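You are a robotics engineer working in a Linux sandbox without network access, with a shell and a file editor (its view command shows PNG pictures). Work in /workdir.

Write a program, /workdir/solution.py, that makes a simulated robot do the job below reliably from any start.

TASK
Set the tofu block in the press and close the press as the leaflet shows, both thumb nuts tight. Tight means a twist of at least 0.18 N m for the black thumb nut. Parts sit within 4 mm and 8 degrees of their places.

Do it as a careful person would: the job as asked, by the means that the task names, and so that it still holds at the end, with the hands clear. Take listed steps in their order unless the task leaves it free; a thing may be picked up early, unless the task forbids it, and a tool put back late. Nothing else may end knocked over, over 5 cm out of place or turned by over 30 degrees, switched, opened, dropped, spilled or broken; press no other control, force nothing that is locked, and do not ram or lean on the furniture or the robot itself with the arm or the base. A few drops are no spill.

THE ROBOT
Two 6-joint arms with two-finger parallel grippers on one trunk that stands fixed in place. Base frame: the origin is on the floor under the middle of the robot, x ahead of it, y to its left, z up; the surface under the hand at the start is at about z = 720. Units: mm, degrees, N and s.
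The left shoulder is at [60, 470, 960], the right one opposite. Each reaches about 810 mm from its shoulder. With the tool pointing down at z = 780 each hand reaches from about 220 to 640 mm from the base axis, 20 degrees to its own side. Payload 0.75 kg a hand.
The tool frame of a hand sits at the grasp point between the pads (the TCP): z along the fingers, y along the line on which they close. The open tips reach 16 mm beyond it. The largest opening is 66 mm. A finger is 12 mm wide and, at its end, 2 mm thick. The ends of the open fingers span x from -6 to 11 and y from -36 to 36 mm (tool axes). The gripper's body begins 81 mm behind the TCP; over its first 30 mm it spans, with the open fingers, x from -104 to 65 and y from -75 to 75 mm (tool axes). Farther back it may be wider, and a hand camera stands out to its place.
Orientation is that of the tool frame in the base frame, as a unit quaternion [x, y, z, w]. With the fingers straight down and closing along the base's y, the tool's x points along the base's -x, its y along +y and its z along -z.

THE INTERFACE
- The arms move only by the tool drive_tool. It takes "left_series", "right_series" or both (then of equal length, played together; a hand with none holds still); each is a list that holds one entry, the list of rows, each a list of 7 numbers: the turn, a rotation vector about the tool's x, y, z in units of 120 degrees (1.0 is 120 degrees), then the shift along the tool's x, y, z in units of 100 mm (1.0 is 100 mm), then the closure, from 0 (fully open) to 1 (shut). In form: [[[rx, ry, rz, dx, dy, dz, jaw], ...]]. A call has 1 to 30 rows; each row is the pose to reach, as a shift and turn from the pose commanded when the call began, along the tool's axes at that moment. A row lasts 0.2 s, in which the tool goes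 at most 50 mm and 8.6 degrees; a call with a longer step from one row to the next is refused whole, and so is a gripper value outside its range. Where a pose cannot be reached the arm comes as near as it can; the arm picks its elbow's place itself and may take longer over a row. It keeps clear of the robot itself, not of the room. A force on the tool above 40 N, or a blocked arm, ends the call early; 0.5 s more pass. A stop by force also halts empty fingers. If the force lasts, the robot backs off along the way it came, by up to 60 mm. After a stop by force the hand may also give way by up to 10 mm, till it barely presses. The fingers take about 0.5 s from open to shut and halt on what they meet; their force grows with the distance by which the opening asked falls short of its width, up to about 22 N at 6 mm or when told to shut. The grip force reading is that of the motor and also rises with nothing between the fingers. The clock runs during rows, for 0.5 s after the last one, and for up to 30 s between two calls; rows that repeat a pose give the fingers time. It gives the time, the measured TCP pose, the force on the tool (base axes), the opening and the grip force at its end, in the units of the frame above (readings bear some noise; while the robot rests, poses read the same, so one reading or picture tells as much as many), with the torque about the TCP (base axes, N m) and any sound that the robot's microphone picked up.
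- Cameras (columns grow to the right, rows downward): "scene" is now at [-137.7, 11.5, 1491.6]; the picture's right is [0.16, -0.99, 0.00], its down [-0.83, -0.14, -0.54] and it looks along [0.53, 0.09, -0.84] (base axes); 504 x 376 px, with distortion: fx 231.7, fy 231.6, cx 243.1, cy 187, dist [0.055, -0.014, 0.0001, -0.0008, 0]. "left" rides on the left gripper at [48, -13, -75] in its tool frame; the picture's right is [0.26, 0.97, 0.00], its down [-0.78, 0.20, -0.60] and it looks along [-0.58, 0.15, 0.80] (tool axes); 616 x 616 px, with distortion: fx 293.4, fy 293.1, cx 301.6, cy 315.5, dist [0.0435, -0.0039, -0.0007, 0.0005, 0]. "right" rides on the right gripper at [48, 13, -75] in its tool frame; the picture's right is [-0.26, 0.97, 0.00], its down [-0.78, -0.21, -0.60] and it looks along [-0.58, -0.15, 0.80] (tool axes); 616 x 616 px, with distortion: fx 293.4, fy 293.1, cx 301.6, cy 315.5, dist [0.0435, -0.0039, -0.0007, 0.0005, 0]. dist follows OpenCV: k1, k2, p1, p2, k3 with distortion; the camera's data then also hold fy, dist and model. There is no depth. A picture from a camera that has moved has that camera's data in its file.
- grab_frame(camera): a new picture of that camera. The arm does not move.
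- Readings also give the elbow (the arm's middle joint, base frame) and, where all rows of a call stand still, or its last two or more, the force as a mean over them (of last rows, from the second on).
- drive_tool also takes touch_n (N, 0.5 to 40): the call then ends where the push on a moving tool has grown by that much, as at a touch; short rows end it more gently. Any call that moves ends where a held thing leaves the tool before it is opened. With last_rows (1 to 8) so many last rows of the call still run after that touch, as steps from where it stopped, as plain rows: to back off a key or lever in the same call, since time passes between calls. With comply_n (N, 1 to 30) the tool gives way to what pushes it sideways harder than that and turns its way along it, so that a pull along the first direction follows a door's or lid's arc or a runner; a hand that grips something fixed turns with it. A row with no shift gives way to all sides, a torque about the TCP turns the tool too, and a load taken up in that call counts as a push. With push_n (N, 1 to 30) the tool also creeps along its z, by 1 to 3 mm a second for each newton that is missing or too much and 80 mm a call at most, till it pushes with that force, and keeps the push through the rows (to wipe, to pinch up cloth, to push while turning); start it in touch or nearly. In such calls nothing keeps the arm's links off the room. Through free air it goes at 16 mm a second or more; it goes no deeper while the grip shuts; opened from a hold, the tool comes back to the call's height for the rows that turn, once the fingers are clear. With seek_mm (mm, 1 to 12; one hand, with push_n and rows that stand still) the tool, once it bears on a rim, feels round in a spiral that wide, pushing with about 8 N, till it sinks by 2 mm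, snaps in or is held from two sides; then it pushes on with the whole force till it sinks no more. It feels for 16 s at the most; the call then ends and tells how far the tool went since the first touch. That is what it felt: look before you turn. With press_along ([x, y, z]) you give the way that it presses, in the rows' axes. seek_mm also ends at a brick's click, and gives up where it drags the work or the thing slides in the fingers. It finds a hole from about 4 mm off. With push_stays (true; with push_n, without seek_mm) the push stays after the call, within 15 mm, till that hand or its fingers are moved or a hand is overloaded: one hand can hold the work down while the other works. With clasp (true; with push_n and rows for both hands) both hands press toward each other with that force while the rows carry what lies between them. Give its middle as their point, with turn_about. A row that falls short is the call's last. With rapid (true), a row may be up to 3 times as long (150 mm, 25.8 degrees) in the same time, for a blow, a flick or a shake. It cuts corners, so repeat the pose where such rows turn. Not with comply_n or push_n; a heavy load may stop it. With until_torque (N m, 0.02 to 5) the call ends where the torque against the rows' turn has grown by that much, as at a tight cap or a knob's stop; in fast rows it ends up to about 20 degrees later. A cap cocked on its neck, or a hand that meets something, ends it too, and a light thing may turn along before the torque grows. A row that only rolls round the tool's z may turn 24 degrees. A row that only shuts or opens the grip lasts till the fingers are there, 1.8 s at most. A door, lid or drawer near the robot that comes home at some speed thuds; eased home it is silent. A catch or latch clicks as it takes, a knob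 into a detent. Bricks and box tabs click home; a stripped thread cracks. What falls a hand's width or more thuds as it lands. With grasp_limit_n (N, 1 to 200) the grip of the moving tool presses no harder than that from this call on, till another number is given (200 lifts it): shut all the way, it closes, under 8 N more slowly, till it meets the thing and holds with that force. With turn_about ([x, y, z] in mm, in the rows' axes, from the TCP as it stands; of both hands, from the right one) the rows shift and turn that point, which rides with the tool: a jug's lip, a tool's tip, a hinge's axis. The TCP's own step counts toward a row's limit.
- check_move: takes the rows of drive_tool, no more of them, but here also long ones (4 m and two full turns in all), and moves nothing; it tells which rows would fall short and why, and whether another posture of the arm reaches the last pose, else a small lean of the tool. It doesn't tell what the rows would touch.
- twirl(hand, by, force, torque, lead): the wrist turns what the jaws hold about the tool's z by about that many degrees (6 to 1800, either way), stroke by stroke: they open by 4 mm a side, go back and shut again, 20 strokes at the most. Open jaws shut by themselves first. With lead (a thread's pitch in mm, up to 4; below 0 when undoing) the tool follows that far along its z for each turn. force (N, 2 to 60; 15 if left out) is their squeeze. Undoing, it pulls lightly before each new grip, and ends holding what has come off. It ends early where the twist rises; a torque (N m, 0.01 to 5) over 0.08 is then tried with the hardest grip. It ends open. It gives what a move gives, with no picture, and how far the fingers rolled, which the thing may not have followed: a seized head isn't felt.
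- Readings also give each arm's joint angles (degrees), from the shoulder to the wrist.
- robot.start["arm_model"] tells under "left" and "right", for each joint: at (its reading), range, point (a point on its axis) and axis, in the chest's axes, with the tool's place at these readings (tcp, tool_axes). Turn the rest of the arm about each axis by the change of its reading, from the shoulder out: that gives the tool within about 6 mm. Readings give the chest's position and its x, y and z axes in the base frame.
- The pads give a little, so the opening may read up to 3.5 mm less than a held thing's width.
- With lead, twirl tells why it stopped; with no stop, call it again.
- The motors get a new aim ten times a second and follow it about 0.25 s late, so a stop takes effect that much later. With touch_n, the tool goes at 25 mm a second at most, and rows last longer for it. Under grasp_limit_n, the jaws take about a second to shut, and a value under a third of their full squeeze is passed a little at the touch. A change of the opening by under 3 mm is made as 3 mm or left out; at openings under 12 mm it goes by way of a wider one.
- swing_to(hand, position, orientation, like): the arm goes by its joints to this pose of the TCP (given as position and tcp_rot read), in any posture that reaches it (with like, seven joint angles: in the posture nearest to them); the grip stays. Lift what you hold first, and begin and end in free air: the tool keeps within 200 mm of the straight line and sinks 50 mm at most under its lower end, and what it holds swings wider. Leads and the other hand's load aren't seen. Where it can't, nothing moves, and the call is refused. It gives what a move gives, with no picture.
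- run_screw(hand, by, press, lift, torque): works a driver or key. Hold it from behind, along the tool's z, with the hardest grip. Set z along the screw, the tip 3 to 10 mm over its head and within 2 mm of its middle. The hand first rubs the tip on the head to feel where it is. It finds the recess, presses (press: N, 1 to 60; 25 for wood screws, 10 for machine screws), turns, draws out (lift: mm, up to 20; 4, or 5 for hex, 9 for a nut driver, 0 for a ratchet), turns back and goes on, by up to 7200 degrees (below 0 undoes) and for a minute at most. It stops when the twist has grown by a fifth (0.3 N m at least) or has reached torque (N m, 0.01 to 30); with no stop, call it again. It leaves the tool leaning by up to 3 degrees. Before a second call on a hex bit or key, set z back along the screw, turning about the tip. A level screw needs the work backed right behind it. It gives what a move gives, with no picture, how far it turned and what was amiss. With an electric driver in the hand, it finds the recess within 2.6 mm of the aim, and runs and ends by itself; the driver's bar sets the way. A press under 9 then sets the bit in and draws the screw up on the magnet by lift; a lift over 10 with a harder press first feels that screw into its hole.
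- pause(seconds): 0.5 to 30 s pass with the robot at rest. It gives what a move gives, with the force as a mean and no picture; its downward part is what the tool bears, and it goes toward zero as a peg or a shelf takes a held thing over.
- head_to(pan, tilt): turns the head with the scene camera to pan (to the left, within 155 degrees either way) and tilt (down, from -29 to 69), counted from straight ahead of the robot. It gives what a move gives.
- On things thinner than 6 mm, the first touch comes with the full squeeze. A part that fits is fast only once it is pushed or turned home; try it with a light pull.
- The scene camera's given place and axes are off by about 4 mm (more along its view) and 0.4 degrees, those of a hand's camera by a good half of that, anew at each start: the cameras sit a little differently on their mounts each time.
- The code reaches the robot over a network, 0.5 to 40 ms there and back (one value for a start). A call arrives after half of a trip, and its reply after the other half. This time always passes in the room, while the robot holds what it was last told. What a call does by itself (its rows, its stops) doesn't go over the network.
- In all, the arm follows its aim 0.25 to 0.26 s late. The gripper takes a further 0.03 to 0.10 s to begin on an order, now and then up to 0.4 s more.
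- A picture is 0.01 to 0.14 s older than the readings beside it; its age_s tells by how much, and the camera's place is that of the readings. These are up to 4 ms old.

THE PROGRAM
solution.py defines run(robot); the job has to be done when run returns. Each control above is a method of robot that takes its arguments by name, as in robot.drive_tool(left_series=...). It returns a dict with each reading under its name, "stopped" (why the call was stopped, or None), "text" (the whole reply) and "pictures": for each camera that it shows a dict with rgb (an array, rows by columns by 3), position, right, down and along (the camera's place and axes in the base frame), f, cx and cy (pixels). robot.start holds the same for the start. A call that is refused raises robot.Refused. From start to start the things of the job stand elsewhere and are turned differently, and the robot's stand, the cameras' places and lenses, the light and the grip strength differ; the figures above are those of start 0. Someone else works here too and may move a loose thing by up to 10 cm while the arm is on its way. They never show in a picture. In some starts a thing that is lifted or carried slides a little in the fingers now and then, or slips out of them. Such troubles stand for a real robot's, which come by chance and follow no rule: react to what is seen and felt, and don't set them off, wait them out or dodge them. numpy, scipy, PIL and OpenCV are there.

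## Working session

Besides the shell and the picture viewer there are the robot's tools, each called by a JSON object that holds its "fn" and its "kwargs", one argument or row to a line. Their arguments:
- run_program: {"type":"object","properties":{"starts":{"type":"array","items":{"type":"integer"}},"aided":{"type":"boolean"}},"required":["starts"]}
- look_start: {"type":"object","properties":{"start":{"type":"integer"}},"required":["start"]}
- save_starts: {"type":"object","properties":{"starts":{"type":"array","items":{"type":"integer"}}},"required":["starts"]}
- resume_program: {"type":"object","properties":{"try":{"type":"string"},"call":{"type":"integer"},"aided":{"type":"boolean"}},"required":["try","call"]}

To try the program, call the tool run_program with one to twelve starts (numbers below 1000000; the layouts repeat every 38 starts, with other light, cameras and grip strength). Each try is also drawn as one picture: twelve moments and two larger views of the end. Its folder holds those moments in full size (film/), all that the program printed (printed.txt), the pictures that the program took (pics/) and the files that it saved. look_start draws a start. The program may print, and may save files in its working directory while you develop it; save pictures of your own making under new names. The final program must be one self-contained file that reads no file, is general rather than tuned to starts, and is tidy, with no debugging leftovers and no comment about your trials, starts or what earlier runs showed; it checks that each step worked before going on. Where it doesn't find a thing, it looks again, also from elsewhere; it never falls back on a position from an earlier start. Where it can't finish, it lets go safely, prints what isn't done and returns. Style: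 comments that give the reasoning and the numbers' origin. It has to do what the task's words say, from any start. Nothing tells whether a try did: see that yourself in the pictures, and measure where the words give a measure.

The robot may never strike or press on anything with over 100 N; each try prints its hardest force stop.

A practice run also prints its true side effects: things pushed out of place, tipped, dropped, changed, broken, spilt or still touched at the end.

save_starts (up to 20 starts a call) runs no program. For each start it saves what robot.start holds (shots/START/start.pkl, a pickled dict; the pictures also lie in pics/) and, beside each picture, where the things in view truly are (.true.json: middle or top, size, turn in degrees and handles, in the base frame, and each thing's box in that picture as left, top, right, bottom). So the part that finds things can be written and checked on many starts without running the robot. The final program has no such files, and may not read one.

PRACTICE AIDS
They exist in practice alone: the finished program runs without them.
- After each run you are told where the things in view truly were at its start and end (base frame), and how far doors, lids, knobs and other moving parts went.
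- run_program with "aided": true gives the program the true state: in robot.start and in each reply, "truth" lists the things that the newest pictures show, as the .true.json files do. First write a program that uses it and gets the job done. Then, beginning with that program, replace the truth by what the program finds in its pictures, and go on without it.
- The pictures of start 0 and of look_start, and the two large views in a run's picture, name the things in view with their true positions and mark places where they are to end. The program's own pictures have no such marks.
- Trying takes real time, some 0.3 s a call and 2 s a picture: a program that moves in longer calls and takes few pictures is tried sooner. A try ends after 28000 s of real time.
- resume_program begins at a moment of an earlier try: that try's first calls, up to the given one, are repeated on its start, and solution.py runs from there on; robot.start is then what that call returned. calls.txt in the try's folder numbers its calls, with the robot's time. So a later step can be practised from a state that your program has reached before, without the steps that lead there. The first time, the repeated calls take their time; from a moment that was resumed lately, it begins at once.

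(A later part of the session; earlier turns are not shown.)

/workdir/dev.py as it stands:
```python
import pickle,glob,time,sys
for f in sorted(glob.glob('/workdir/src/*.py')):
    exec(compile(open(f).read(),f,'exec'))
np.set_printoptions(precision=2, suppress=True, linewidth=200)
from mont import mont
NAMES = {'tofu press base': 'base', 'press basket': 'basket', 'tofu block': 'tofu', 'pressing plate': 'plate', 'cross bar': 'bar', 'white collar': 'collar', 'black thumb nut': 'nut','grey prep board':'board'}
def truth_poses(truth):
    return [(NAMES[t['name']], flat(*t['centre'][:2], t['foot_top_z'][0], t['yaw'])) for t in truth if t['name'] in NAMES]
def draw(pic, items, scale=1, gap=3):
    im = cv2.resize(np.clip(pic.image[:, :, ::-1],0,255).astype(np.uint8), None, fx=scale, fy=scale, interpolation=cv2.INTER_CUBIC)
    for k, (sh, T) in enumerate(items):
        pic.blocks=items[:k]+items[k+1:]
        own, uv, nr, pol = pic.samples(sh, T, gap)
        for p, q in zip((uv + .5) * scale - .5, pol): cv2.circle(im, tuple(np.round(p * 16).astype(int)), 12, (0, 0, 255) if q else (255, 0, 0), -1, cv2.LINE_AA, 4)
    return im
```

```bash
cd /workdir; for s in 3 13 15 26 7; do echo "### $s"; awk '/== screw.* 0 0/{p=1} p' runs/028_start$s/out.txt | grep -v "pic\|-- call\|sink" | awk '/twist/{printf "%s:%s/%s/%s ", $2,$3,$4,$6; next}{print "\n" $0}' | grep -v '^$' | cut -c1-330; done
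```

```text
### 3
== screw 1 0 0.13 left
   nut [ 76.   -0.1  98.8  -0.1   0.2 126.2] [444.1  28.4  91.5]
   off [-0.9 -2.  -1.9] 30.4
4:0.05/0.17/30.4 24:0.07/0.5/30.4 24:0.05/0.57/30.4 24:0.05/0.59/30.4 24:0.04/0.42/30.4 24:0.05/0.64/30.4 24:0.02/0.69/30.4 24:0.0/0.62/30.4 24:0.09/0.59/30.4 8:0.04/0.35/30.4 24:0.08/0.61/30.4 24:0.04/0.8/30.4 24:0.04/0.49/30.4 24:0.03/0.78/30.4 
   nut [  76.1   -0.1   97.8   -0.    -0.2 -173.2] [446.   28.3  92.7]
   off [ 0.5  0.2 -1.6] 30.4
4:0.03/0.25/30.4 24:0.05/0.69/30.0 24:0.07/0.49/30.0 24:0.05/0.67/30.0 24:0.04/0.48/30.0 24:0.03/0.78/30.0 24:0.03/0.76/30.0 24:0.06/0.57/30.0 24:0.05/0.56/30.0 24:0.01/0.56/30.0 24:0.05/0.62/30.0 24:0.02/0.76/30.0 24:0.03/0.58/30.0 
   nut [  75.8    0.1   96.6   -0.    -0.1 -103.3] [444.1  27.6  91.7]
   off [-0.4  0.1 -1.9] 30.4
4:0.02/0.41/30.0 24:0.06/0.68/30.0 24:0.07/0.81/30.0 24:0.04/0.65/30.0 24:0.03/0.71/30.0 24:0.04/0.79/30.0 24:0.05/0.51/30.0 24:0.07/0.35/30.0 24:0.06/0.42/30.0 24:0.06/0.74/30.0 24:0.07/0.84/30.0 24:0.3/1.84/32.7 4:0.22/1.39/32.7 
   nut [75.7 -0.  96.2  0.   0.3  1.5] [443.4  20.8  93.6]
== screw -1 0 0.3 right
== SETBACK the nut is not where it was
== search base
== search nut
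== screw -1 0 0.3 right
   nut [-75.9   0.2  98.9  -0.1   0.3  98.8] [426.2  22.2  80.1]
   off [-0.5 -0.1  0. ] 30.4
4:0.37/1.87/30.4 
   nut [-75.8   0.1  98.7   0.2   0.4  97.7] [426.3  22.   78.2]
== screw 1 0 0.3 left
   nut [76.1  0.2 96.3  0.1  0.6 12.1] [426.2  21.6  79.5]
   off [-0.2  1.   1. ] 30.8
4:0.65/2.7/30.8 
   nut [76.1  0.1 96.3  0.2  0.8 13.9] [426.5  21.7  79.3]
The press is closed and both nuts are tight.
### 13
== screw 1 0 0.13 left
   nut [76.   0.6 98.6 -0.3  0.2 35.8] [441.3 112.7  89.4]
   off [0.6 0.9 1.1] 30.6
4:0.07/0.29/30.6 24:0.07/0.68/30.6 24:0.07/0.43/30.6 24:0.04/0.6/30.6 24:0.07/0.91/30.6 24:0.1/0.68/30.6 7:0.07/0.76/30.6 24:0.04/0.74/30.6 24:0.04/0.88/30.6 24:0.06/0.79/30.6 24:0.04/0.66/30.6 24:0.04/0.56/30.6 
   nut [ 75.9   0.8  97.5  -0.    0.5 145.2] [441.5 113.2  89.4]
   off [ 1.3  0.6 -1.8] 30.6
4:0.04/0.35/30.6 24:0.03/0.79/30.6 24:0.04/0.45/30.6 24:0.02/0.28/30.6 24:0.04/0.4/30.6 24:0.02/0.13/30.6 24:0.02/0.2/30.6 24:0.02/0.17/30.6 24:0.01/0.48/30.6 24:-0.0/0.48/30.6 24:0.06/0.8/30.6 24:0.06/0.69/30.6 24:0.04/0.63/30.6 
   nut [  76.     0.7   96.5   -0.3   -0.5 -146.3] [441.3 113.5  89.4]
   off [ 0.2 -1.3  1.1] 30.5
4:0.03/0.5/30.5 24:0.01/0.68/30.5 24:0.0/0.61/30.5 24:0.07/0.48/30.5 24:0.05/0.77/30.5 24:0.01/0.38/30.5 24:0.02/0.49/30.5 24:0.04/0.46/30.5 24:0.06/0.67/30.5 24:0.03/0.64/30.5 24:0.02/0.45/30.5 
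   nut [ 76.    0.6  95.9  -0.6   0.2 -29.9] [441.3 113.7  89.4]
   off [-0.2 -0.3  0.3] 30.6
4:0.48/2.11/30.6 
   nut [ 76.    0.7  95.9  -0.6   0.3 -30.6] [441.3 113.6  89.3]
== screw -1 0 0.3 left
   nut [-76.    0.6  99.2  -0.3   0.1  -2.3] [441.2 113.5  89.2]
   off [0.  0.9 2. ] 30.6
4:0.14/0.7/30.6 20:0.23/1.35/30.6 11:0.21/1.32/30.6 13:0.22/0.97/30.6 12:0.36/1.79/30.6 
   nut [-75.8   0.6  98.8  -0.3   0.2 -59.9] [441.4 113.2  89.1]
The press is closed and both nuts are tight.
### 15
== screw -1 0 0.13 left
   nut [-75.8  -0.   98.5   0.2   0.  -15. ] [442.3 119.2  88.8]
   off [-0.6  0.6  0.2] 30.4
4:0.05/0.37/30.4 24:0.04/0.76/30.4 24:0.06/0.64/30.4 24:0.05/0.8/30.4 24:0.0/0.61/30.4 24:0.03/0.7/30.4 24:0.05/0.69/30.4 24:0.01/0.77/30.4 24:0.05/0.57/30.4 24:0.05/0.7/30.4 24:-0.02/0.49/30.4 24:0.01/0.91/30.4 
   nut [-75.9  -0.   97.4   0.3  -0.1  77.8] [442.7 118.6  88.9]
   off [-0.3  0.3 -0.3] 30.4
4:0.05/0.58/30.4 24:0.06/0.8/30.4 24:0.03/0.51/30.4 24:0.06/0.8/30.4 24:0.05/0.32/30.4 24:0.07/0.68/30.4 24:0.03/0.7/30.4 24:0.04/0.92/30.4 24:0.06/0.59/30.4 24:0.1/1.02/30.4 7:0.12/0.6/30.4 5:0.1/0.58/30.4 7:0.12/0.96/30.4 5:0.17/0.97/30.4 
   nut [ -75.9   -0.    96.9   -0.1    0.7 -165.2] [442.8 118.4  88.9]
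== screw 1 0 0.3 left
   nut [76.   0.1 98.9  0.1 -0.3 77. ] [442.9 118.5  89. ]
   off [-0.8  0.3 -1.2] 30.4
4:0.02/0.61/30.4 24:0.07/1.02/30.4 24:0.07/1.09/30.4 24:0.07/0.82/30.4 24:0.22/1.4/30.4 12:0.13/0.85/30.4 20:0.17/0.65/30.4 17:0.24/0.93/30.4 
   nut [ 76.1   0.   98.1   0.3  -0.  -70.5] [443.2 117.6  88.7]
   off [0.1 0.2 0.1] 30.4
4:0.23/1.3/30.4 11:0.23/1.01/30.4 11:0.3/1.6/30.4 
   nut [ 76.    0.1  98.1   0.3   0.2 -93.7] [443.5 117.9  88.8]
== screw -1 0 0.3 left
   nut [ -76.1    0.1   97.    -0.2    0.8 -165. ] [443.6 118.   88.7]
   off [ 0.7 -0.5 -1.1] 30.4
4:0.62/2.48/30.7 
   nut [ -76.     0.1   96.8   -0.     0.9 -165.6] [445.2 117.5  87.6]
The press is closed and both nuts are tight.
### 26
== screw -1 0 0.13 left
   nut [-76.1   0.3  98.5   0.1   0.  -68.6] [415.6  93.3  88.5]
   off [ 0.7  0.2 -0.7] 30.3
4:0.02/0.27/30.3 24:0.03/0.56/30.3 24:0.04/0.44/30.3 24:0.04/0.53/30.3 24:0.05/0.33/30.3 24:0.01/0.05/30.3 24:0.02/0.36/30.3 24:0.01/0.2/30.3 24:0.06/0.45/30.3 24:0.04/0.53/30.3 24:0.04/0.24/30.3 24:0.01/0.44/30.3 
   nut [-76.1   0.2  97.3   0.1  -0.   23.2] [415.6  93.2  88.5]
   off [ 0.9 -0.4 -2.7] 30.0
4:0.03/0.42/30.0 24:-0.0/0.65/30.0 24:0.02/0.54/30.0 24:-0.0/0.33/30.0 24:0.06/0.47/30.0 24:0.04/0.54/30.0 24:0.05/0.56/30.0 24:0.08/0.41/30.0 24:0.04/0.67/30.0 24:0.03/0.63/30.0 24:-0.01/0.63/30.0 
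   nut [-76.2   0.3  96.3  -0.1  -0.2 139.2] [415.1  93.1  88.4]
   off [-0.3 -0.7 -0. ] 30.7
4:0.48/1.55/30.7 
   nut [-76.1   0.2  96.5  -0.1  -0.2 137.9] [415.3  93.5  88.3]
== screw 1 0 0.3 left
   nut [75.8  0.2 98.9  0.1 -0.1 18.2] [415.4  93.3  88.2]
   off [-0.3  0.6 -0.3] 30.3
4:0.2/0.37/30.7 14:0.17/0.78/30.7 17:0.28/1.07/30.7 6:0.29/1.44/30.7 5:0.34/1.37/30.7 
   nut [ 75.8   0.3  98.4   0.2   0.1 -25.9] [415.5  93.6  88. ]
The press is closed and both nuts are tight.
### 7
== screw 1 0 0.13 left
   nut [  76.    -0.1   98.7    0.    -0.  -171.1] [447.4  32.   88.4]
   off [-0.7 -0.1 -1.6] 30.1
4:0.08/0.28/30.1 24:0.05/0.58/30.1 24:0.07/0.71/30.1 24:0.06/0.62/30.1 24:0.06/0.56/30.1 24:0.05/0.5/30.1 24:0.08/0.67/30.1 24:0.05/0.32/30.1 24:0.02/0.86/30.1 24:0.01/0.69/30.1 24:0.01/0.49/30.1 24:-0.02/0.69/30.1 24:0.04/0.57/30.1 
   nut [  75.9    0.    97.5    0.     0.2 -103.4] [447.6  31.5  88.5]
   off [-1.9  0.5  0.4] 30.1
4:0.0/0.31/30.1 24:0.06/0.55/30.1 24:0.02/0.5/30.1 24:0.05/0.63/30.1 24:0.09/0.41/30.1 8:0.04/0.21/30.1 24:0.06/0.55/30.1 24:0.03/0.52/30.1 24:0.04/0.42/30.1 24:0.06/0.62/30.1 24:0.07/0.63/30.1 24:0.07/0.54/30.1 24:0.04/0.43/30.1 24:0.04/0.53/30.1 
   nut [ 76.    0.   96.6   0.1   0.2 -42.9] [447.9  30.8  88.3]
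   off [-0.3  0.2 -1.6] 30.1
4:0.04/0.18/30.1 24:0.06/0.5/30.1 24:0.03/0.59/30.1 24:0.05/0.48/30.1 24:0.01/0.59/30.1 24:0.01/0.4/30.1 24:0.04/0.62/30.1 24:0.02/0.48/30.1 24:0.04/0.77/30.1 24:0.04/0.65/30.1 24:0.04/0.49/30.1 24:0.05/0.7/30.1 24:0.03/0.61/30.1 
   nut [76.  -0.2 95.8  0.3  0.4 26. ] [448.3  30.9  88.3]
   off [-0.8  0.6 -1.7] 30.1
4:0.49/2.2/30.1 
   nut [76.  -0.2 95.8  0.3  0.7 25.6] [449.1  30.5  87.4]
== screw -1 0 0.3 right
   nut [ -75.8   -0.1   98.9   -0.4   -0.3 -124.9] [448.8  31.4  87.4]
   off [ 0.4 -0.   0.1] 30.4
4:0.46/1.94/30.4 
   nut [ -75.9   -0.1   98.9   -0.6    0.  -126.5] [448.8  31.6  87.4]
The press is closed and both nuts are tight.
```

```bash
cd /workdir; export OMP_NUM_THREADS=1 OPENBLAS_NUM_THREADS=1; python3 show.py 028_start0 3 1.05 "[12,13,16,18,25,33]" 1; sed -n '/^-- call 27/,/^-- call 40/p' runs/028_start0/out.txt
```

```text
-- call 27 t 43.3
== base left 36 [439.  32. 729.]
  pic10 [30] l z828 base0.92 boar0.68 bar0.99 nut0.84 coll0.87 coll0.87
  pic11 [33] l z774 base0.99 boar0.60! bar1.00 coll0.79
   sink [0.77 0.78] 2.1
   gripped 6.7 17.7
  pic12 [40] l z812 base0.89 boar0.67 bar1.00 plat0.99 nut0.80 nut0.87 coll0.89
-- call 40 t 70.4
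```

View /workdir/v/a.png

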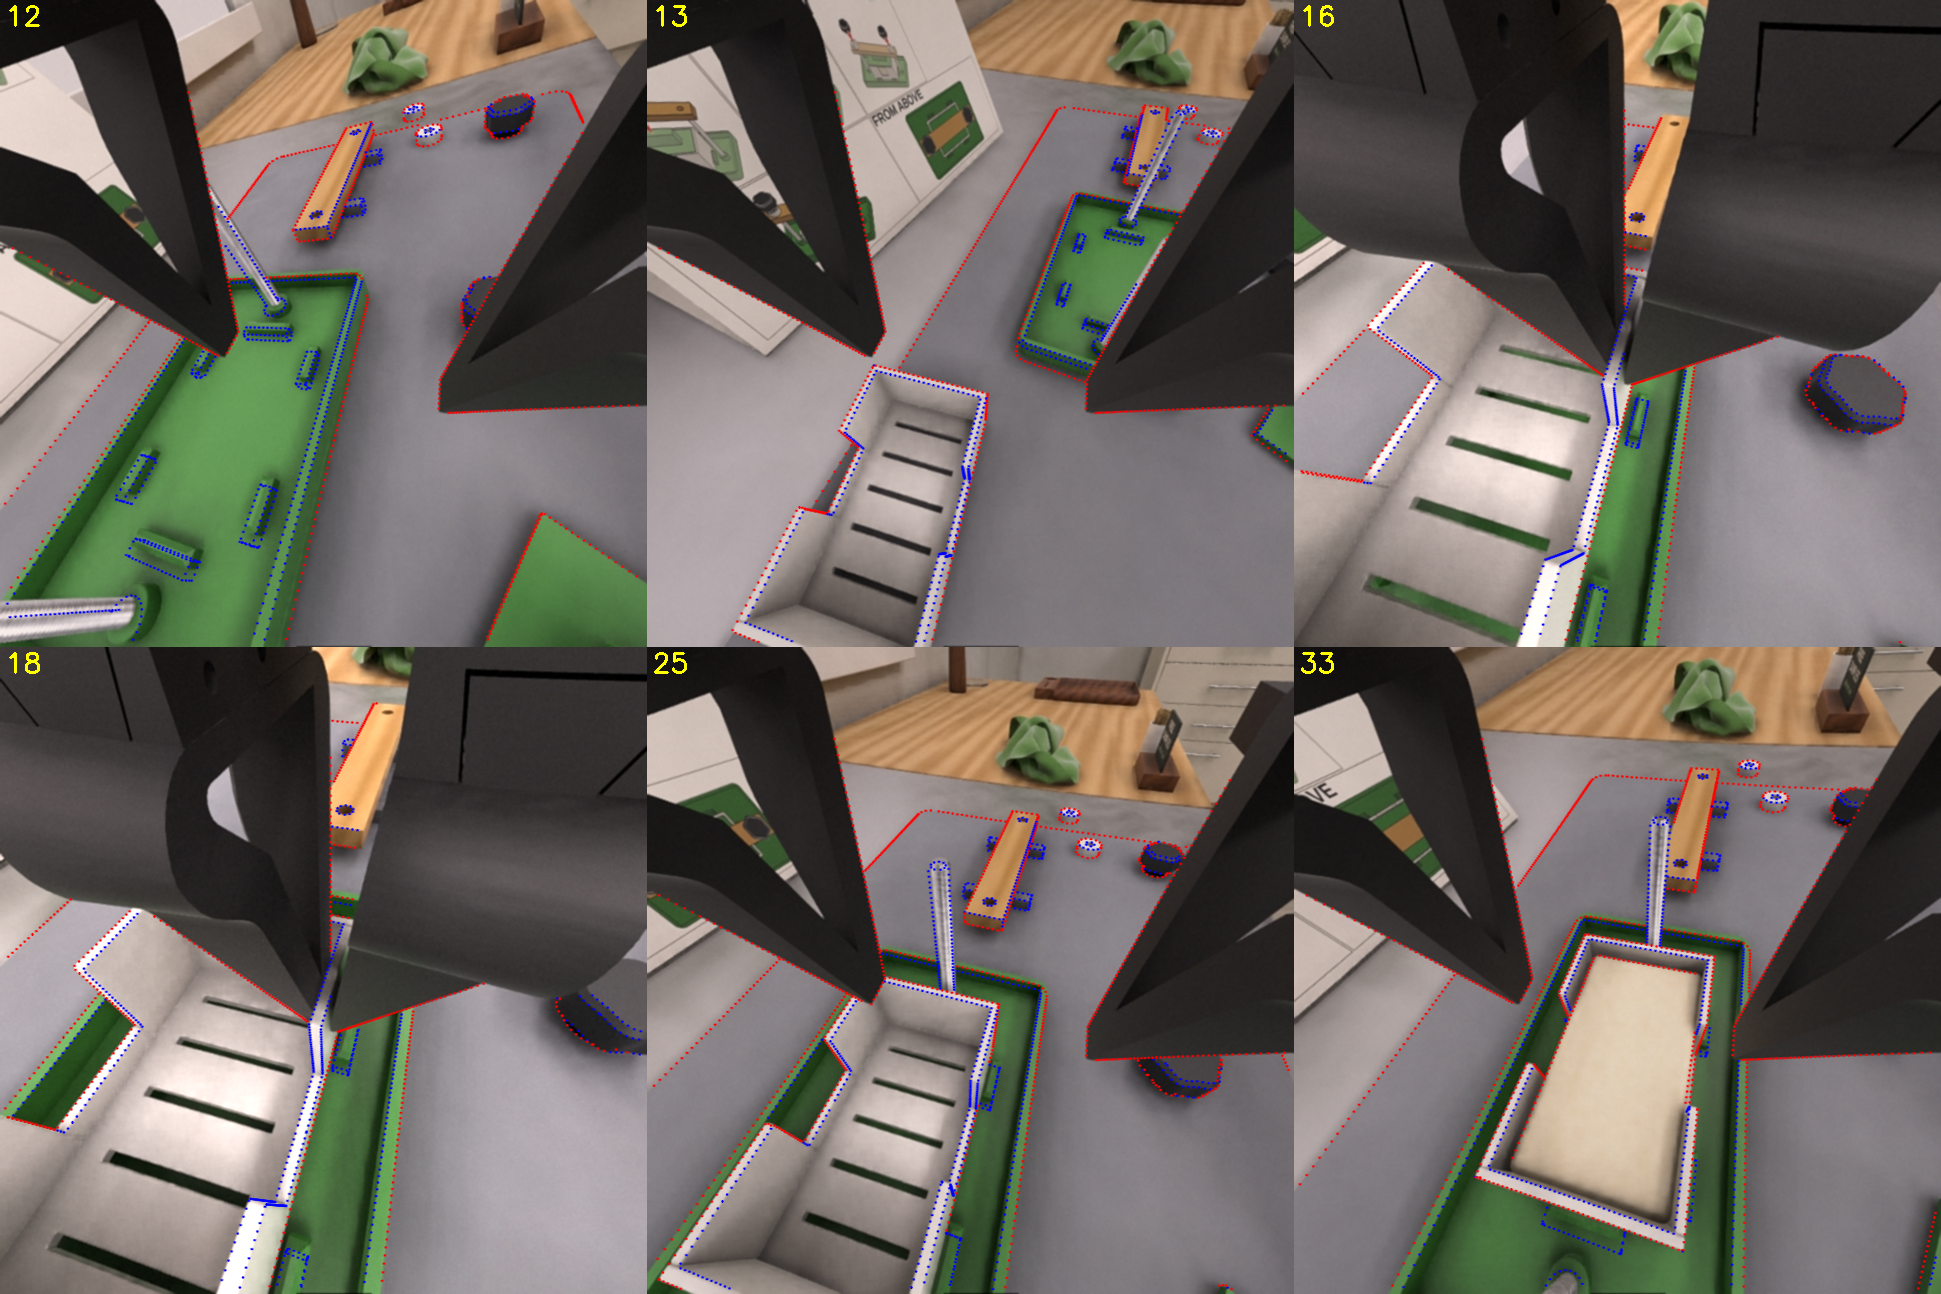

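```bash
cd /workdir; awk '$1>=468 && $1<=545' runs/028_start0/trace.txt | cut -c1-200; export OMP_NUM_THREADS=1 OPENBLAS_NUM_THREADS=1; python3 show.py 028_start0 3 1.05 "[114,115,116,119,120,123]" 1; cat ck.py
```

```text
468 681.8 real 5.9 right rows 6 [446.4, -47.3, 848.0] F [-4.4, -5.0, 9.9] M [-0.02, 0.16, 0.08] open 30.7 grip 21.8 pics 0
469 683.2 real 5.3 right rows 2 [445.2, -44.3, 847.3] F [0.7, 2.5, 10.0] M [-0.11, 0.06, 0.41] open 33.6 grip 21.7 pics 0
470 684.8 real 6.3 right rows 5 [445.2, -44.2, 847.2] F [-2.0, 0.7, 4.3] M [0.01, 0.04, 0.16] open 33.0 grip 20.7 pics 0
471 685.7 real 3.0 right rows 2 [445.4, -43.5, 850.3] F [-6.4, -4.6, -5.5] M [-0.01, 0.0, 0.16] open 33.0 grip 21.2 pics 0
472 686.9 real 2.0 right rows 2 [447.6, -45.3, 850.2] F [-1.3, 0.0, -0.7] M [-0.01, 0.04, -0.01] open 51.8 grip 0.0 pics 0
473 688.7 real 2.4 right rows 6 [449.3, -45.4, 853.5] F [2.1, 2.5, 0.2] M [-0.07, 0.01, -0.02] open 51.8 grip 0.0 pics 0
475 691.1 real 2.3 right rows 6 [449.3, -44.7, 916.2] F [-4.8, -4.9, -0.3] M [0.05, -0.08, -0.04] open 51.8 grip 0.0 pics 0
476 694.9 real 3.4 right rows 16 [300.5, -424.7, 1003.7] F [3.0, 0.2, 0.8] M [0.08, -0.09, -0.02] open 51.8 grip 0.2 pics 0
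477 698.0 real 4.2 left rows 13 [449.2, 104.2, 891.1] F [-3.5, 2.8, 0.1] M [-0.03, 0.01, 0.05] open 51.5 grip 0.0 pics 0
478 699.0 real 1.0 left rows 2 [449.7, 103.9, 891.1] F [-3.3, 3.1, -0.7] M [-0.07, -0.05, -0.01] open 51.5 grip 0.1 pics 0
480 701.5 real 2.7 left rows 7 [449.0, 102.9, 889.9] F [-2.5, 1.8, 0.2] M [-0.08, -0.06, 0.01] open 51.5 grip 0.1 pics 0
481 704.6 real 3.6 left rows 13 [450.2, 103.2, 850.6] F [0.0, 0.1, 0.9] M [0.06, 0.08, 0.0] open 51.5 grip 0.2 pics 0
482 705.7 real 3.8 left rows 2 [449.8, 103.0, 850.0] F [-2.2, 0.5, 4.3] M [-0.06, -0.34, 0.03] open 30.7 grip 22.3 pics 0
483 706.9 real 4.7 left rows 3 [450.1, 103.0, 849.3] F [-1.8, 1.3, 15.1] M [0.13, 0.1, 0.15] open 30.7 grip 22.6 pics 0
484 708.4 real 5.1 left rows 5 [450.1, 102.6, 848.9] F [1.0, -0.8, 8.3] M [0.1, 0.3, -0.06] open 30.7 grip 22.0 pics 0
485 709.4 real 3.1 left rows 2 [448.8, 98.6, 848.3] F [-0.8, -3.3, 4.8] M [0.07, 0.11, 0.01] open 33.3 grip 21.6 pics 0
486 710.3 real 3.3 left rows 2 [442.7, 96.5, 848.2] F [-10.1, 0.8, 15.0] M [0.12, -0.07, 0.24] open 28.2 grip 22.2 pics 0
487 712.0 real 5.6 left rows 6 [442.1, 96.8, 849.3] F [-7.2, 3.0, 10.3] M [0.21, -0.04, 0.21] open 27.2 grip 22.3 pics 0
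488 714.0 real 6.0 left rows 7 [444.5, 96.2, 852.9] F [-8.6, 2.1, 18.4] M [0.04, -0.18, 0.13] open 9.0 grip 21.1 pics 0
489 715.6 real 5.5 left rows 8 [443.1, 95.7, 853.7] F [-3.9, 2.8, -0.1] M [-0.04, -0.07, 0.0] open 0.0 grip 16.3 pics 0
491 717.5 real 3.3 left rows 2 [439.9, 93.0, 853.7] F [-3.3, 1.6, -0.2] M [0.11, 0.0, 0.04] open 22.1 grip 0.1 pics 0
492 719.2 real 2.9 left rows 6 [441.2, 95.4, 915.6] F [0.8, -0.3, -2.5] M [-0.06, -0.05, 0.0] open 22.1 grip 0.0 pics 0
493 720.4 real 1.3 left rows 2 [441.7, 95.6, 917.5] F [1.4, -1.6, -1.4] M [0.01, -0.04, 0.02] open 65.9 grip 0.0 pics 0
494 721.5 real 1.3 right rows 2 [298.8, -425.9, 1003.7] F [-1.0, -1.1, -0.2] M [0.04, -0.06, 0.04] open 65.9 grip 0.2 pics 0
495 722.5 real 1.3 right rows 2 [298.8, -426.0, 1003.7] F [-1.1, -0.5, 0.4] M [0.02, -0.04, -0.01] open 65.9 grip 0.1 pics 0
496 725.0 real 2.8 left rows 10 [451.1, 103.9, 894.5] F [0.6, -1.2, 0.6] M [0.08, 0.07, 0.0] open 65.9 grip 0.1 pics 0
497 726.1 real 1.2 left rows 2 [451.2, 103.9, 893.3] F [0.0, -1.6, 1.4] M [0.07, 0.04, 0.01] open 51.8 grip 0.0 pics 0
500 728.3 real 2.3 left rows 2 [451.0, 104.2, 892.6] F [1.0, -0.8, 1.2] M [0.02, 0.05, 0.03] open 65.9 grip 0.0 pics 0
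501 730.0 real 2.1 left rows 6 [451.2, 104.2, 953.8] F [-0.7, -0.3, -2.1] M [-0.09, -0.07, 0.02] open 65.9 grip 0.1 pics 0
502 731.0 real 1.1 left rows 2 [451.4, 104.4, 954.4] F [-0.1, -0.2, -2.4] M [-0.03, -0.08, 0.03] open 65.9 grip 0.0 pics 0
503 731.9 real 1.1 right rows 2 [298.7, -426.0, 1003.7] F [0.1, 0.3, -0.3] M [0.08, -0.03, -0.01] open 65.9 grip 0.0 pics 0
504 733.5 real 2.5 left rows 5 [439.8, 43.1, 914.0] F [-2.8, 3.6, 0.0] M [0.06, 0.05, 0.02] open 65.9 grip 0.0 pics 0
506 735.7 real 2.8 left rows 5 [461.7, 107.9, 891.8] F [1.0, -1.4, 0.8] M [0.1, 0.06, 0.03] open 65.9 grip 0.0 pics 0
507 736.9 real 1.2 left rows 2 [461.7, 107.9, 891.7] F [-2.9, 2.7, -0.1] M [0.0, -0.03, 0.01] open 51.8 grip 0.0 pics 0
509 738.2 real 1.6 left rows 1 [462.0, 107.7, 891.0] F [0.1, 0.2, 0.3] M [0.01, -0.02, 0.0] open 51.8 grip 0.0 pics 0
510 741.6 real 4.0 left rows 14 [461.5, 107.8, 850.5] F [0.6, -0.5, 1.5] M [0.01, 0.04, 0.01] open 51.8 grip 0.1 pics 0
511 742.7 real 3.8 left rows 2 [461.3, 108.2, 849.7] F [2.0, -1.1, 8.2] M [0.05, 0.23, 0.03] open 30.7 grip 22.0 pics 0
512 743.9 real 4.6 left rows 3 [461.4, 108.1, 849.5] F [-0.4, 0.4, 15.1] M [0.21, 0.24, 0.18] open 30.7 grip 21.6 pics 0
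513 745.4 real 6.5 left rows 5 [461.5, 107.9, 849.3] F [0.1, -1.3, 7.9] M [-0.17, 0.21, 0.07] open 30.7 grip 21.6 pics 0
514 746.3 real 4.1 left rows 2 [461.0, 108.0, 847.8] F [-2.3, 0.9, 8.8] M [0.0, -0.04, 0.41] open 33.9 grip 22.2 pics 0
515 747.9 real 5.8 left rows 5 [461.1, 108.5, 847.4] F [-3.7, 3.7, 5.9] M [0.03, -0.03, 0.22] open 33.9 grip 22.2 pics 0
516 748.8 real 3.3 left rows 2 [460.9, 108.5, 847.4] F [-3.1, 1.2, -4.3] M [-0.14, 0.12, 0.14] open 33.9 grip 22.0 pics 0
517 750.0 real 2.6 left rows 2 [461.0, 108.4, 847.6] F [-0.4, 1.2, -0.9] M [0.01, 0.0, -0.01] open 51.8 grip 0.1 pics 0
518 750.9 real 1.3 left rows 2 [461.7, 109.0, 848.2] F [-2.3, 2.0, -0.5] M [-0.04, -0.08, -0.02] open 51.8 grip 0.0 pics 0
520 752.6 real 1.9 left rows 3 [461.8, 107.9, 848.0] F [0.0, 0.3, 0.1] M [-0.08, -0.06, 0.0] open 51.8 grip 0.0 pics 0
521 754.2 real 4.4 left rows 2 [461.9, 107.9, 848.1] F [3.5, -1.2, 1.4] M [0.14, 0.24, 0.04] open 30.7 grip 21.5 pics 0
522 755.4 real 3.9 left rows 3 [462.1, 107.8, 848.1] F [-1.2, 2.6, 16.0] M [0.24, 0.35, 0.02] open 30.7 grip 21.7 pics 0
523 756.9 real 5.0 left rows 5 [462.2, 107.7, 847.9] F [-2.0, 2.8, 10.3] M [0.07, 0.26, 0.42] open 30.4 grip 21.3 pics 0
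524 757.9 real 3.2 left rows 2 [462.1, 107.7, 847.9] F [-2.0, 2.2, -0.7] M [-0.17, 0.08, 0.21] open 30.4 grip 21.5 pics 0
525 759.0 real 2.7 left rows 2 [462.3, 107.4, 848.0] F [1.3, -1.0, -1.2] M [0.05, 0.06, 0.0] open 52.5 grip 0.1 pics 0
526 760.1 real 1.3 left rows 3 [462.3, 107.8, 848.0] F [-0.6, 0.6, -0.5] M [-0.01, -0.02, 0.0] open 52.5 grip 0.2 pics 0
528 762.3 real 2.3 left rows 6 [462.7, 107.3, 909.9] F [0.6, -0.2, -0.8] M [-0.02, -0.08, 0.01] open 52.5 grip 0.0 pics 0
529 765.3 real 2.9 left rows 12 [301.3, 441.2, 1002.5] F [2.6, -1.1, 1.3] M [-0.02, -0.09, -0.01] open 52.5 grip 0.0 pics 0
530 768.8 real 3.6 right rows 15 [436.9, -44.5, 888.0] F [-0.4, -2.4, 0.1] M [-0.05, 0.05, 0.04] open 65.9 grip 0.1 pics 0
531 770.0 real 1.3 right rows 2 [436.6, -43.8, 886.7] F [-4.0, -4.8, -1.4] M [0.01, -0.04, 0.0] open 51.8 grip 0.1 pics 0
533 771.4 real 1.4 right rows 1 [437.6, -43.4, 886.7] F [-3.6, -5.2, -1.2] M [0.08, -0.01, 0.0] open 51.8 grip 0.0 pics 0
534 774.6 real 3.8 right rows 13 [439.3, -44.6, 845.6] F [1.2, 0.1, 2.0] M [-0.04, 0.05, -0.03] open 51.8 grip 0.0 pics 0
535 776.5 real 2.0 right rows 7 [439.4, -44.5, 843.6] F [-1.4, -1.3, 0.4] M [-0.02, 0.05, -0.03] open 51.8 grip 0.0 pics 0
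536 778.7 real 2.3 right rows 8 [439.9, -44.0, 845.0] F [0.6, 1.5, 1.2] M [-0.07, 0.08, -0.02] open 51.8 grip 0.0 pics 0
537 779.8 real 2.8 right rows 2 [440.3, -44.8, 843.8] F [-1.7, -1.7, 4.2] M [-0.02, -0.06, 0.08] open 30.7 grip 21.9 pics 0
538 780.9 real 3.2 right rows 3 [440.4, -44.7, 843.7] F [-3.7, -6.5, 11.6] M [-0.16, 0.11, 0.1] open 30.7 grip 21.8 pics 0
539 782.5 real 4.3 right rows 5 [440.6, -44.5, 843.3] F [-4.5, -6.8, 9.2] M [-0.23, -0.04, 0.52] open 31.0 grip 22.1 pics 0
540 783.4 real 2.8 right rows 2 [440.1, -44.2, 843.5] F [-2.4, -3.2, -0.1] M [-0.13, -0.14, 0.39] open 31.0 grip 21.9 pics 0
541 784.5 real 2.0 right rows 2 [440.1, -43.5, 844.3] F [-3.9, -3.7, -0.4] M [0.07, -0.05, 0.05] open 52.2 grip 0.0 pics 0
542 785.3 real 0.9 right rows 1 [440.4, -43.1, 846.4] F [-3.2, -3.8, -1.6] M [0.06, -0.03, -0.01] open 52.2 grip 0.1 pics 0
544 787.9 real 2.7 right rows 6 [441.0, -42.6, 907.9] F [2.4, 3.7, -0.7] M [-0.04, 0.02, 0.03] open 52.2 grip 0.1 pics 0
545 789.1 real 1.4 left rows 3 [300.5, 441.0, 1000.5] F [-2.4, -0.4, 0.1] M [0.0, 0.11, 0.0] open 52.5 grip 0.0 pics 0
from dev import *
def load(run,n):
    class F: start=pickle.load(open('/workdir/shots/0/start.pkl','rb'))
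    CK=pickle.load(open(glob.glob(f'runs/{run}*/ck.pkl')[0],'rb')); n=max(k for k in CK if k<=n); st=pickle.loads(CK[n]); w=Job(F)
    w.x,w.P=st['x'],st['P']; w.__dict__.update(st['extra'])
    for a,d in zip(w.arms,st['arms']): a.__dict__.update(d)
    for t,(d,p) in zip(w.things,st['things']): t.__dict__.update(d); t.parent=None if p is None else (w.arms+w.things)[p]
    return w
def state(w):
    for t in w.things: print(t.kind,None if t.T is None else to_six(w.where(t)).round(1),'board',None if t.T is None else apply(inv(w.where(w.board)),w.where(t)[:3,3]).round(),t.sure,t.post)
def at_pic(run,i,log=None):
    log=log or pickle.load(open(glob.glob(f'runs/{run}*/log.pkl')[0],'rb')); l=log[i]; w=load(run,l['call']); s=l['state']
    w.x,w.P=s['x'].copy(),s['P'].copy()
    for a,q,lf in zip(w.arms,s['q'],s['looked']): a.q,a.looked_from=q,lf
    for t,(T,p,sure) in zip(w.things,s['things']): t.T,t.sure,t.parent=T,sure,None if p is None else getattr(w,p) if isinstance(p,str) else w.things[p]
    arm=getattr(w,l['side']); arm.opening=l['opening']
    return w,arm,dict(l['pic'],rgb=cv2.imdecode(l['pic']['rgb'],1)),l
```

View /workdir/v/a.png

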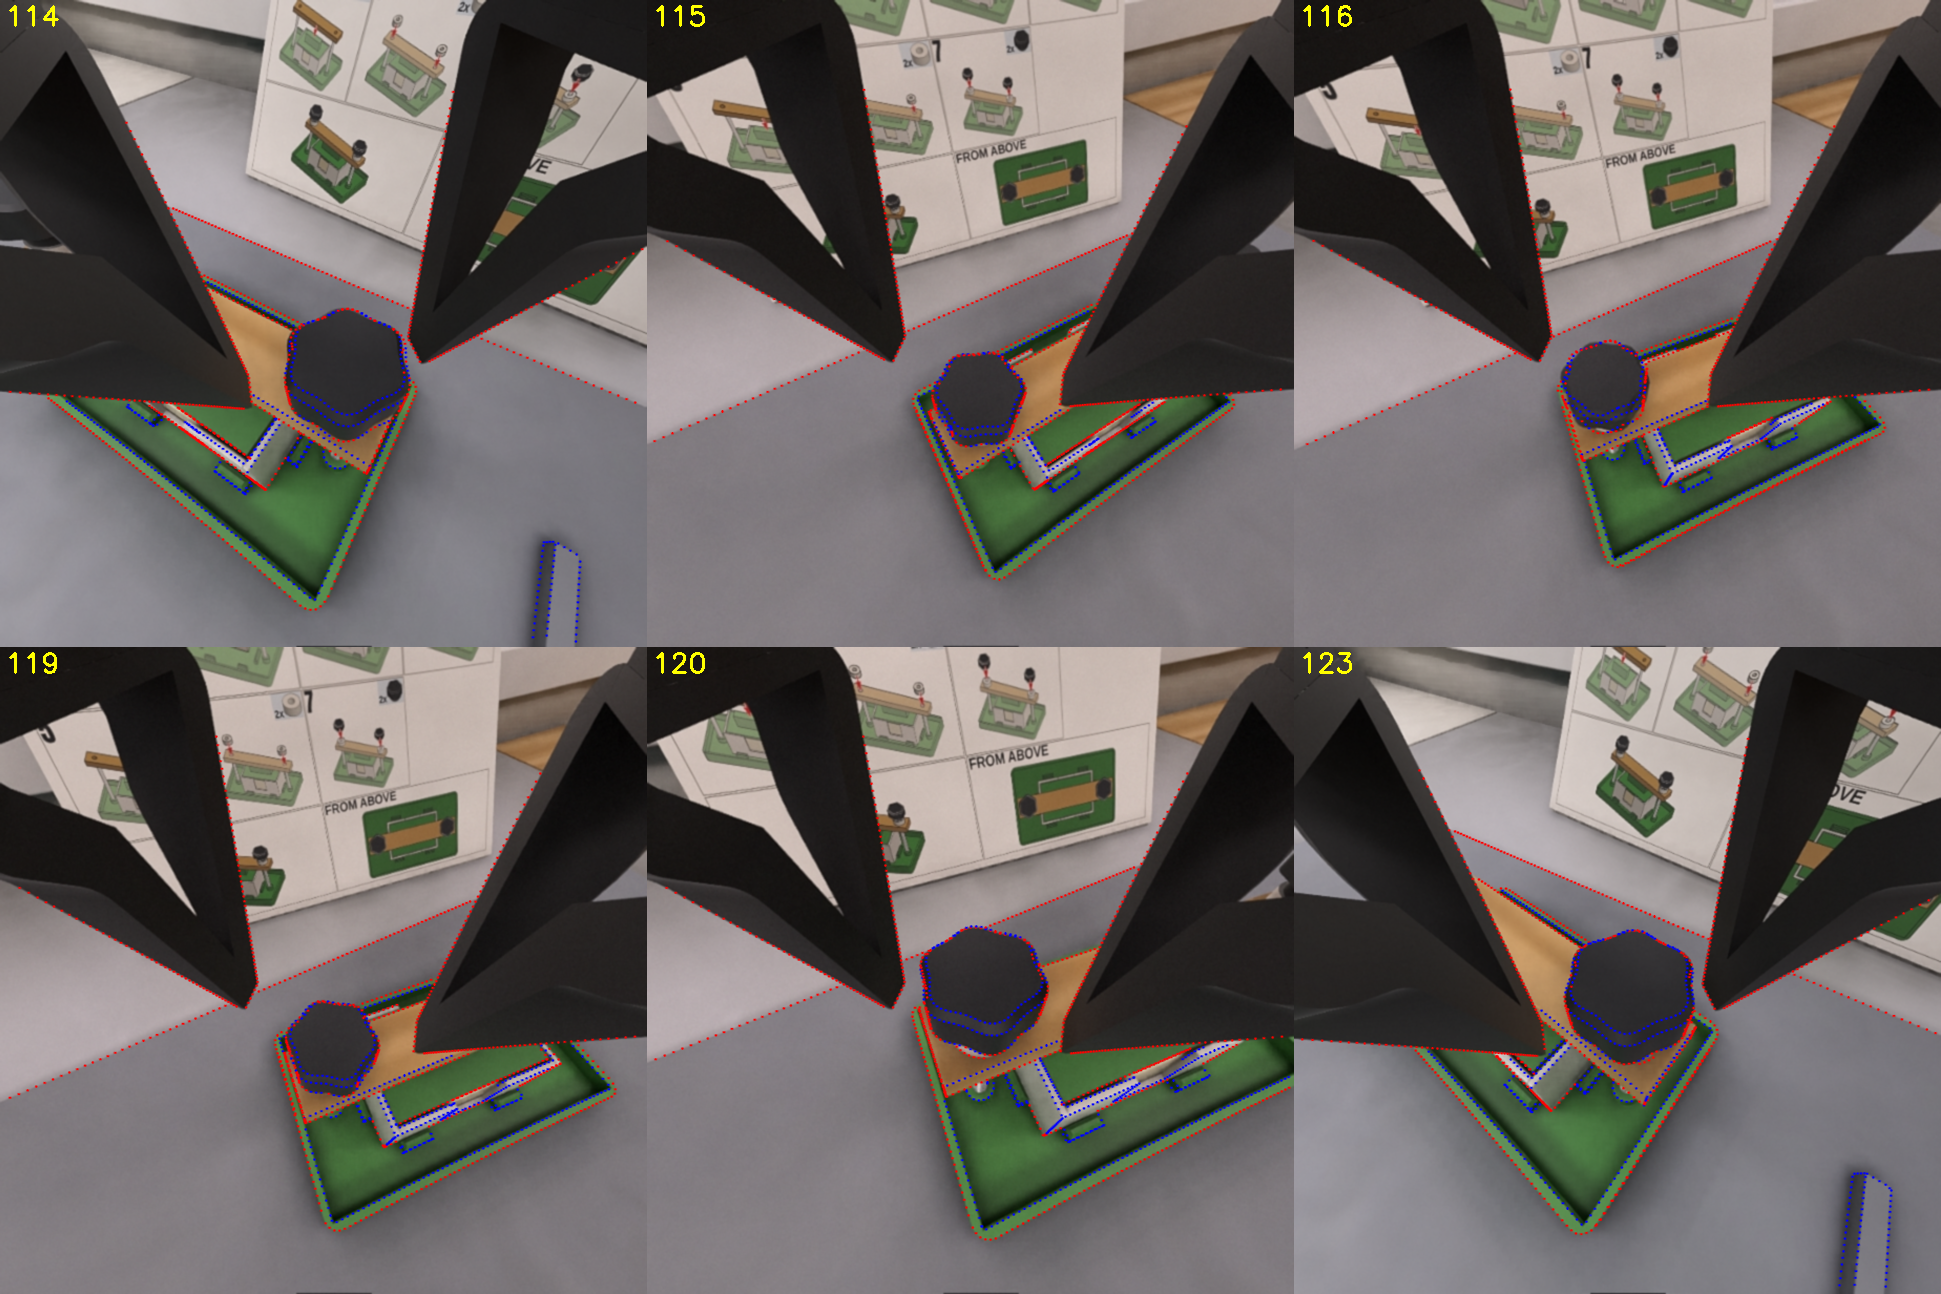

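```bash
cd /workdir; ls runs | tr '\n' ' '; grep -c "twist" runs/*/out.txt runs/*/printed.txt 2>/dev/null | grep -v ":0"; for f in exp6.py exp7.py exp8.py exp9.py exp10.py; do echo "#### $f"; head -50 $f; done | cut -c1-200 | head -150
```

```text
002_start1 004_start0 005_start0 006_start0 007_start1 007_start2 008_start1 009_start2 009_start4 010_start0 010_start11 010_start13 010_start3 010_start30 010_start36 011_start0 011_start11 011_start13 011_start15 011_start3 011_start30 011_start33 011_start36 011_start6 011_start9 012_start13 013_start0 013_start13 014_start0 014_start1 014_start2 014_start6 015_start0 015_start1 015_start2 015_start6 016_start0 016_start1 016_start2 016_start6 017_start13 017_start15 018_start15 019_start15 020_start15 021_start15 022_start15 023_start15 024_start0 025_start15 026_start11 026_start13 026_start26 026_start3 027_start0 028_start0 028_start11 028_start13 028_start15 028_start26 028_start3 028_start5 028_start7 runs/024_start0/out.txt:72
runs/026_start26/out.txt:34
runs/026_start3/out.txt:40
runs/028_start0/out.txt:48
runs/028_start13/out.txt:42
runs/028_start15/out.txt:38
runs/028_start26/out.txt:29
runs/028_start3/out.txt:42
runs/028_start7/out.txt:42
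#### exp6.py

def run(robot):
    w=restore(Hands,robot,'/workdir/runs/017_start15/ck_1.pkl')
    k=np.sign(w.where(w.base)[1,0])
    seq=[(t,0) for t in (w.tofu,w.plate,w.bar)]+list(zip(sorted([c for c in w.collars if c.T is not None],key=lambda t:t.T[1,3]),(-k,k)))
    for n,(t,post) in enumerate(seq):
      checkpoint(w,t.kind+str(n))
      for tries in range(4):
        rt=w.route(t,w.where(t),w.seat(t,post)); sup=w.base
        if not rt: rt=w.stopover(t,w.seat(t,post)); sup=w.board
        print(t.kind,rt and (rt[0],rt[1].side,to_six(rt[2])),sup.kind,to_six(w.where(t)))
        _,a,G,end=rt; w.G=G; rel=inv(w.where(sup))@end
        try: w.pick(a,t,G)
        except Setback as e: print(e); continue
        w.place(a,t,sup,rel,SEATS[t.kind][1]-SEATS[t.kind][0] if sup is w.base else 0)
        print('   placed',to_six(inv(w.where(sup)@rel)@w.where(t)))
        if sup is w.base: break
    checkpoint(w,'end')
    t=max(w.nuts,key=lambda t:t.T[1,3])
    rt=w.route(t,w.where(t),w.seat(t,k),True); _,a,G,end=rt; w.G=G; rel=inv(w.where(w.base))@end
    w.pick(a,t,G); w.bring(a,t,w.base,rel,42); w.hover(a,t,w.base,rel,20)
    w.rel=rel
    checkpoint(w,'nut')
#### exp7.py

def run(robot):
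    w=restore(Hands,robot,'/workdir/runs/018_start15/ck_collar4.pkl')
    k=np.sign(w.where(w.base)[1,0])
    for t in w.things:
        if t.parent is w.base: t.post=-k if t.kind=='collar' else 0
    t=[c for c in w.collars if c.post is None][0]
    _,a,G,end=w.route(t,w.where(t),w.seat(t,k)); w.G=G; rel=inv(w.where(w.base))@end; print(a.side,to_six(G))
    w.pick(a,t,G); w.place(a,t,w.base,rel,20); t.post=k
    print('   placed',to_six(inv(rel)@t.T))
    checkpoint(w,'end')
    t=max(w.nuts,key=lambda t:t.T[1,3])
    rt=w.route(t,w.where(t),w.seat(t,k),True); _,a,G,end=rt; w.G=G; rel=inv(w.where(w.base))@end
    w.pick(a,t,G); w.bring(a,t,w.base,rel,40); w.hover(a,t,w.base,rel,18)
    w.rel=rel
    checkpoint(w,'nut')
    print(w.lower(a,t,w.base,rel,4),a.q,a.aim,a.reply['text'])
    checkpoint(w,'nut2')
    for n in range(3):
        r=robot.twirl(hand=a.side,by=360,force=15,lead=1.25,torque=0.25); a.take(r); print(r['text']); print({k:v for k,v in r.items() if k not in('text','pictures','truth')})
        w.put(t,w.where(w.base)@rel@pose((0,0,8)),[2,2,4,2,2,30],w.base); w.look(a); print(to_six(t.T),t.seen)
#### exp8.py

def run(robot):
    w=restore(Hands,robot,'/workdir/runs/019_start15/ck_nut2.pkl'); robot.n=227
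    a=w.left; t=w.load(a); rel=w.rel
    def show(r): print({k:v for k,v in r.items() if k not in('text','pictures','truth') and not k.startswith(('right','chest','head'))})
    for n in range(2):
        r=robot.twirl(hand=a.side,by=1800,force=15,lead=1.25,torque=0.25); a.take(r); show(r); print(r['text'][-400:])
        w.put(t,w.where(w.base)@rel@pose((0,0,2)),[2,2,4,2,2,30],w.base); w.loosen(w.base,[3,3,0,0,0,3]); w.look(a); print(to_six(t.T),t.seen,to_six(w.where(w.base)))
        print([u for u in robot.last['truth'] if 'nut' in u['name'] or 'base' in u['name']])
        if n==0: checkpoint(w,'tight')
    a.aim=a.q.copy()
    a.grip(0)
    for k in range(12):
        r=robot.drive_tool(left_series=[[[0,0,2/120,0,0,0,1]]+[[0,0,2/120,0,0,0,1]]*2]); a.take(r); print(k,a.q.round(2),r['left_moment'],r['left_force'],r['stopped'])
        if abs(r['left_moment'][2])>0.45: break
    a.grip(54); w.loosen(w.base,[3,3,0,0,0,3]); w.loosen(t,[0,0,1,0,0,10]); w.look(a); print(to_six(t.T),t.seen,to_six(w.where(w.base)))
#### exp9.py

def run(robot):
    w=restore(Hands,robot,'/workdir/runs/019_start15/ck_end.pkl')
    def st(tag): print(tag,'q',a.q.round(1),'lag',round(a.aim[5]-a.q[5],2),a.reply[a.side+'_moment'],a.reply[a.side+'_force'],a.opening)
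    def centre(t):
        a.roll(-a.q[5]); w.loosen(t,[0.2,0.2,1.5,0.2,0.2,20]); w.loosen(w.base,[2,2,0,0,0,2]); w.look(a)
        print('   nut',t.seen,to_six(t.T).round(1),to_six(w.where(w.base))[[0,1,5]].round(1),[(u['centre'],u['foot_top_z'][0]-729,u['yaw']) for u in robot.last['truth'] if 'nut' in u['name'] and u['ce
        goal=downward(apply(w.where(t),(0,0,6+15.75)),0); goal=goal@flat(0,0,0,rotvec(inv(goal)@w.tool(a))[2])
        if abs(w.tool(a)[2,3]-goal[2,3])>2: w.go(a,goal,step=4,learn=0)
        w.settle(a,goal,TIP*[0,1,1],0.8)
        return wrap(yaw_of(inv(w.tool(a))@w.where(t))+a.q[5]+135,60)-135-a.q[5]
    k=np.sign(w.where(w.base)[1,0])
    for n in range(2):
        t=max([u for u in w.nuts if u.post is None],key=lambda t:t.T[1,3])
        _,a,G,end=w.route(t,w.where(t),w.seat(t,k),True); w.G=G; rel=inv(w.where(w.base))@end
        w.pick(a,t,G); w.bring(a,t,w.base,rel,40); w.hover(a,t,w.base,rel,18)
        print(w.lower(a,t,w.base,rel,5)); st('on')
        a.roll(160-a.q[5]); st('fwd'); w.slide(t,[1,0.2,1,0.5,2,5]); w.jostle(); w.look(a); print(w.above(t,w.where(w.base)@rel))
        w.put(t,w.where(t),[1]*6,w.base); t.post=k; k=-k
        a.grip(52); st('open')
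        for s in range(8):
            back=centre(t); left=(t.T[2,3]-97.8)/1.25*360
            if left<60: break
            a.roll(back); a.grip(0); st('grip'); a.roll(min(290,left)); st('turned'); a.grip(52)
        if n==0: w.go(a,raised(w.tool(a),60),step=15); a.grip(66)
    w.back=back
    checkpoint(w,'both')
    a.roll(back); a.grip(0); w.go(a,raised(w.tool(a),-4),step=3,learn=0); st('press')
    for s in range(19):
        a.roll(15); st(s)
        if abs(a.reply[a.side+'_moment'][2])>0.4: break
    a.grip(52); centre(t)
#### exp10.py

def run(robot):
    w=restore(Job,robot,'/workdir/runs/023_start15/ck_both.pkl'); a=w.left
    def probe(nut,limit,step,most):
        def over():
            T = downward(apply(w.where(nut), (0, 0, 6 + TIP[2])), 0)
            return T @ flat(0, 0, 0, -backward(a.side, T)[5])
        print('== probe',nut.post)
        w.travel(a, raised(over(), 45)); a.grip(52); w.check_nut(a,nut)
        w.go(a, over(), step=8, learn=0); w.settle(a, over(), TIP * [0, 1, 1], 0.8)
        a.roll(wrap(yaw_of(inv(w.tool(a)) @ w.where(nut)) + a.q[5] + ROLL - 30, 60) - ROLL + 30 - a.q[5]); a.grip(0)
        w.go(a, raised(w.tool(a), -4), step=4, learn=0); q0=a.q[5]
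        while a.q[5]-q0<most:
            t=w.turn_nut(a,nut,step); f=a.reply['left_force']; lag=a.aim[5]-a.q[5]; a.take(robot.pause(seconds=0.5))
            print('  %5.1f tw %.2f lag %.2f | after pause %.2f lag %.2f'%(a.q[5]-q0,t,lag,a.reply['left_moment'][2],a.aim[5]-a.q[5]),f,a.opening)
            if t>limit: break
        a.grip(52); w.check_nut(a,nut); w.go(a, raised(w.tool(a), 60), step=15)
    w.go(a, raised(w.tool(a), 60), step=15); a.swing(a.q)
    A,B=sorted(w.nuts,key=lambda n:-n.post)
    probe(B,0.33,12,270); probe(A,0.6,10,270); probe(B,0.6,8,150); probe(A,0.8,8,150)
```

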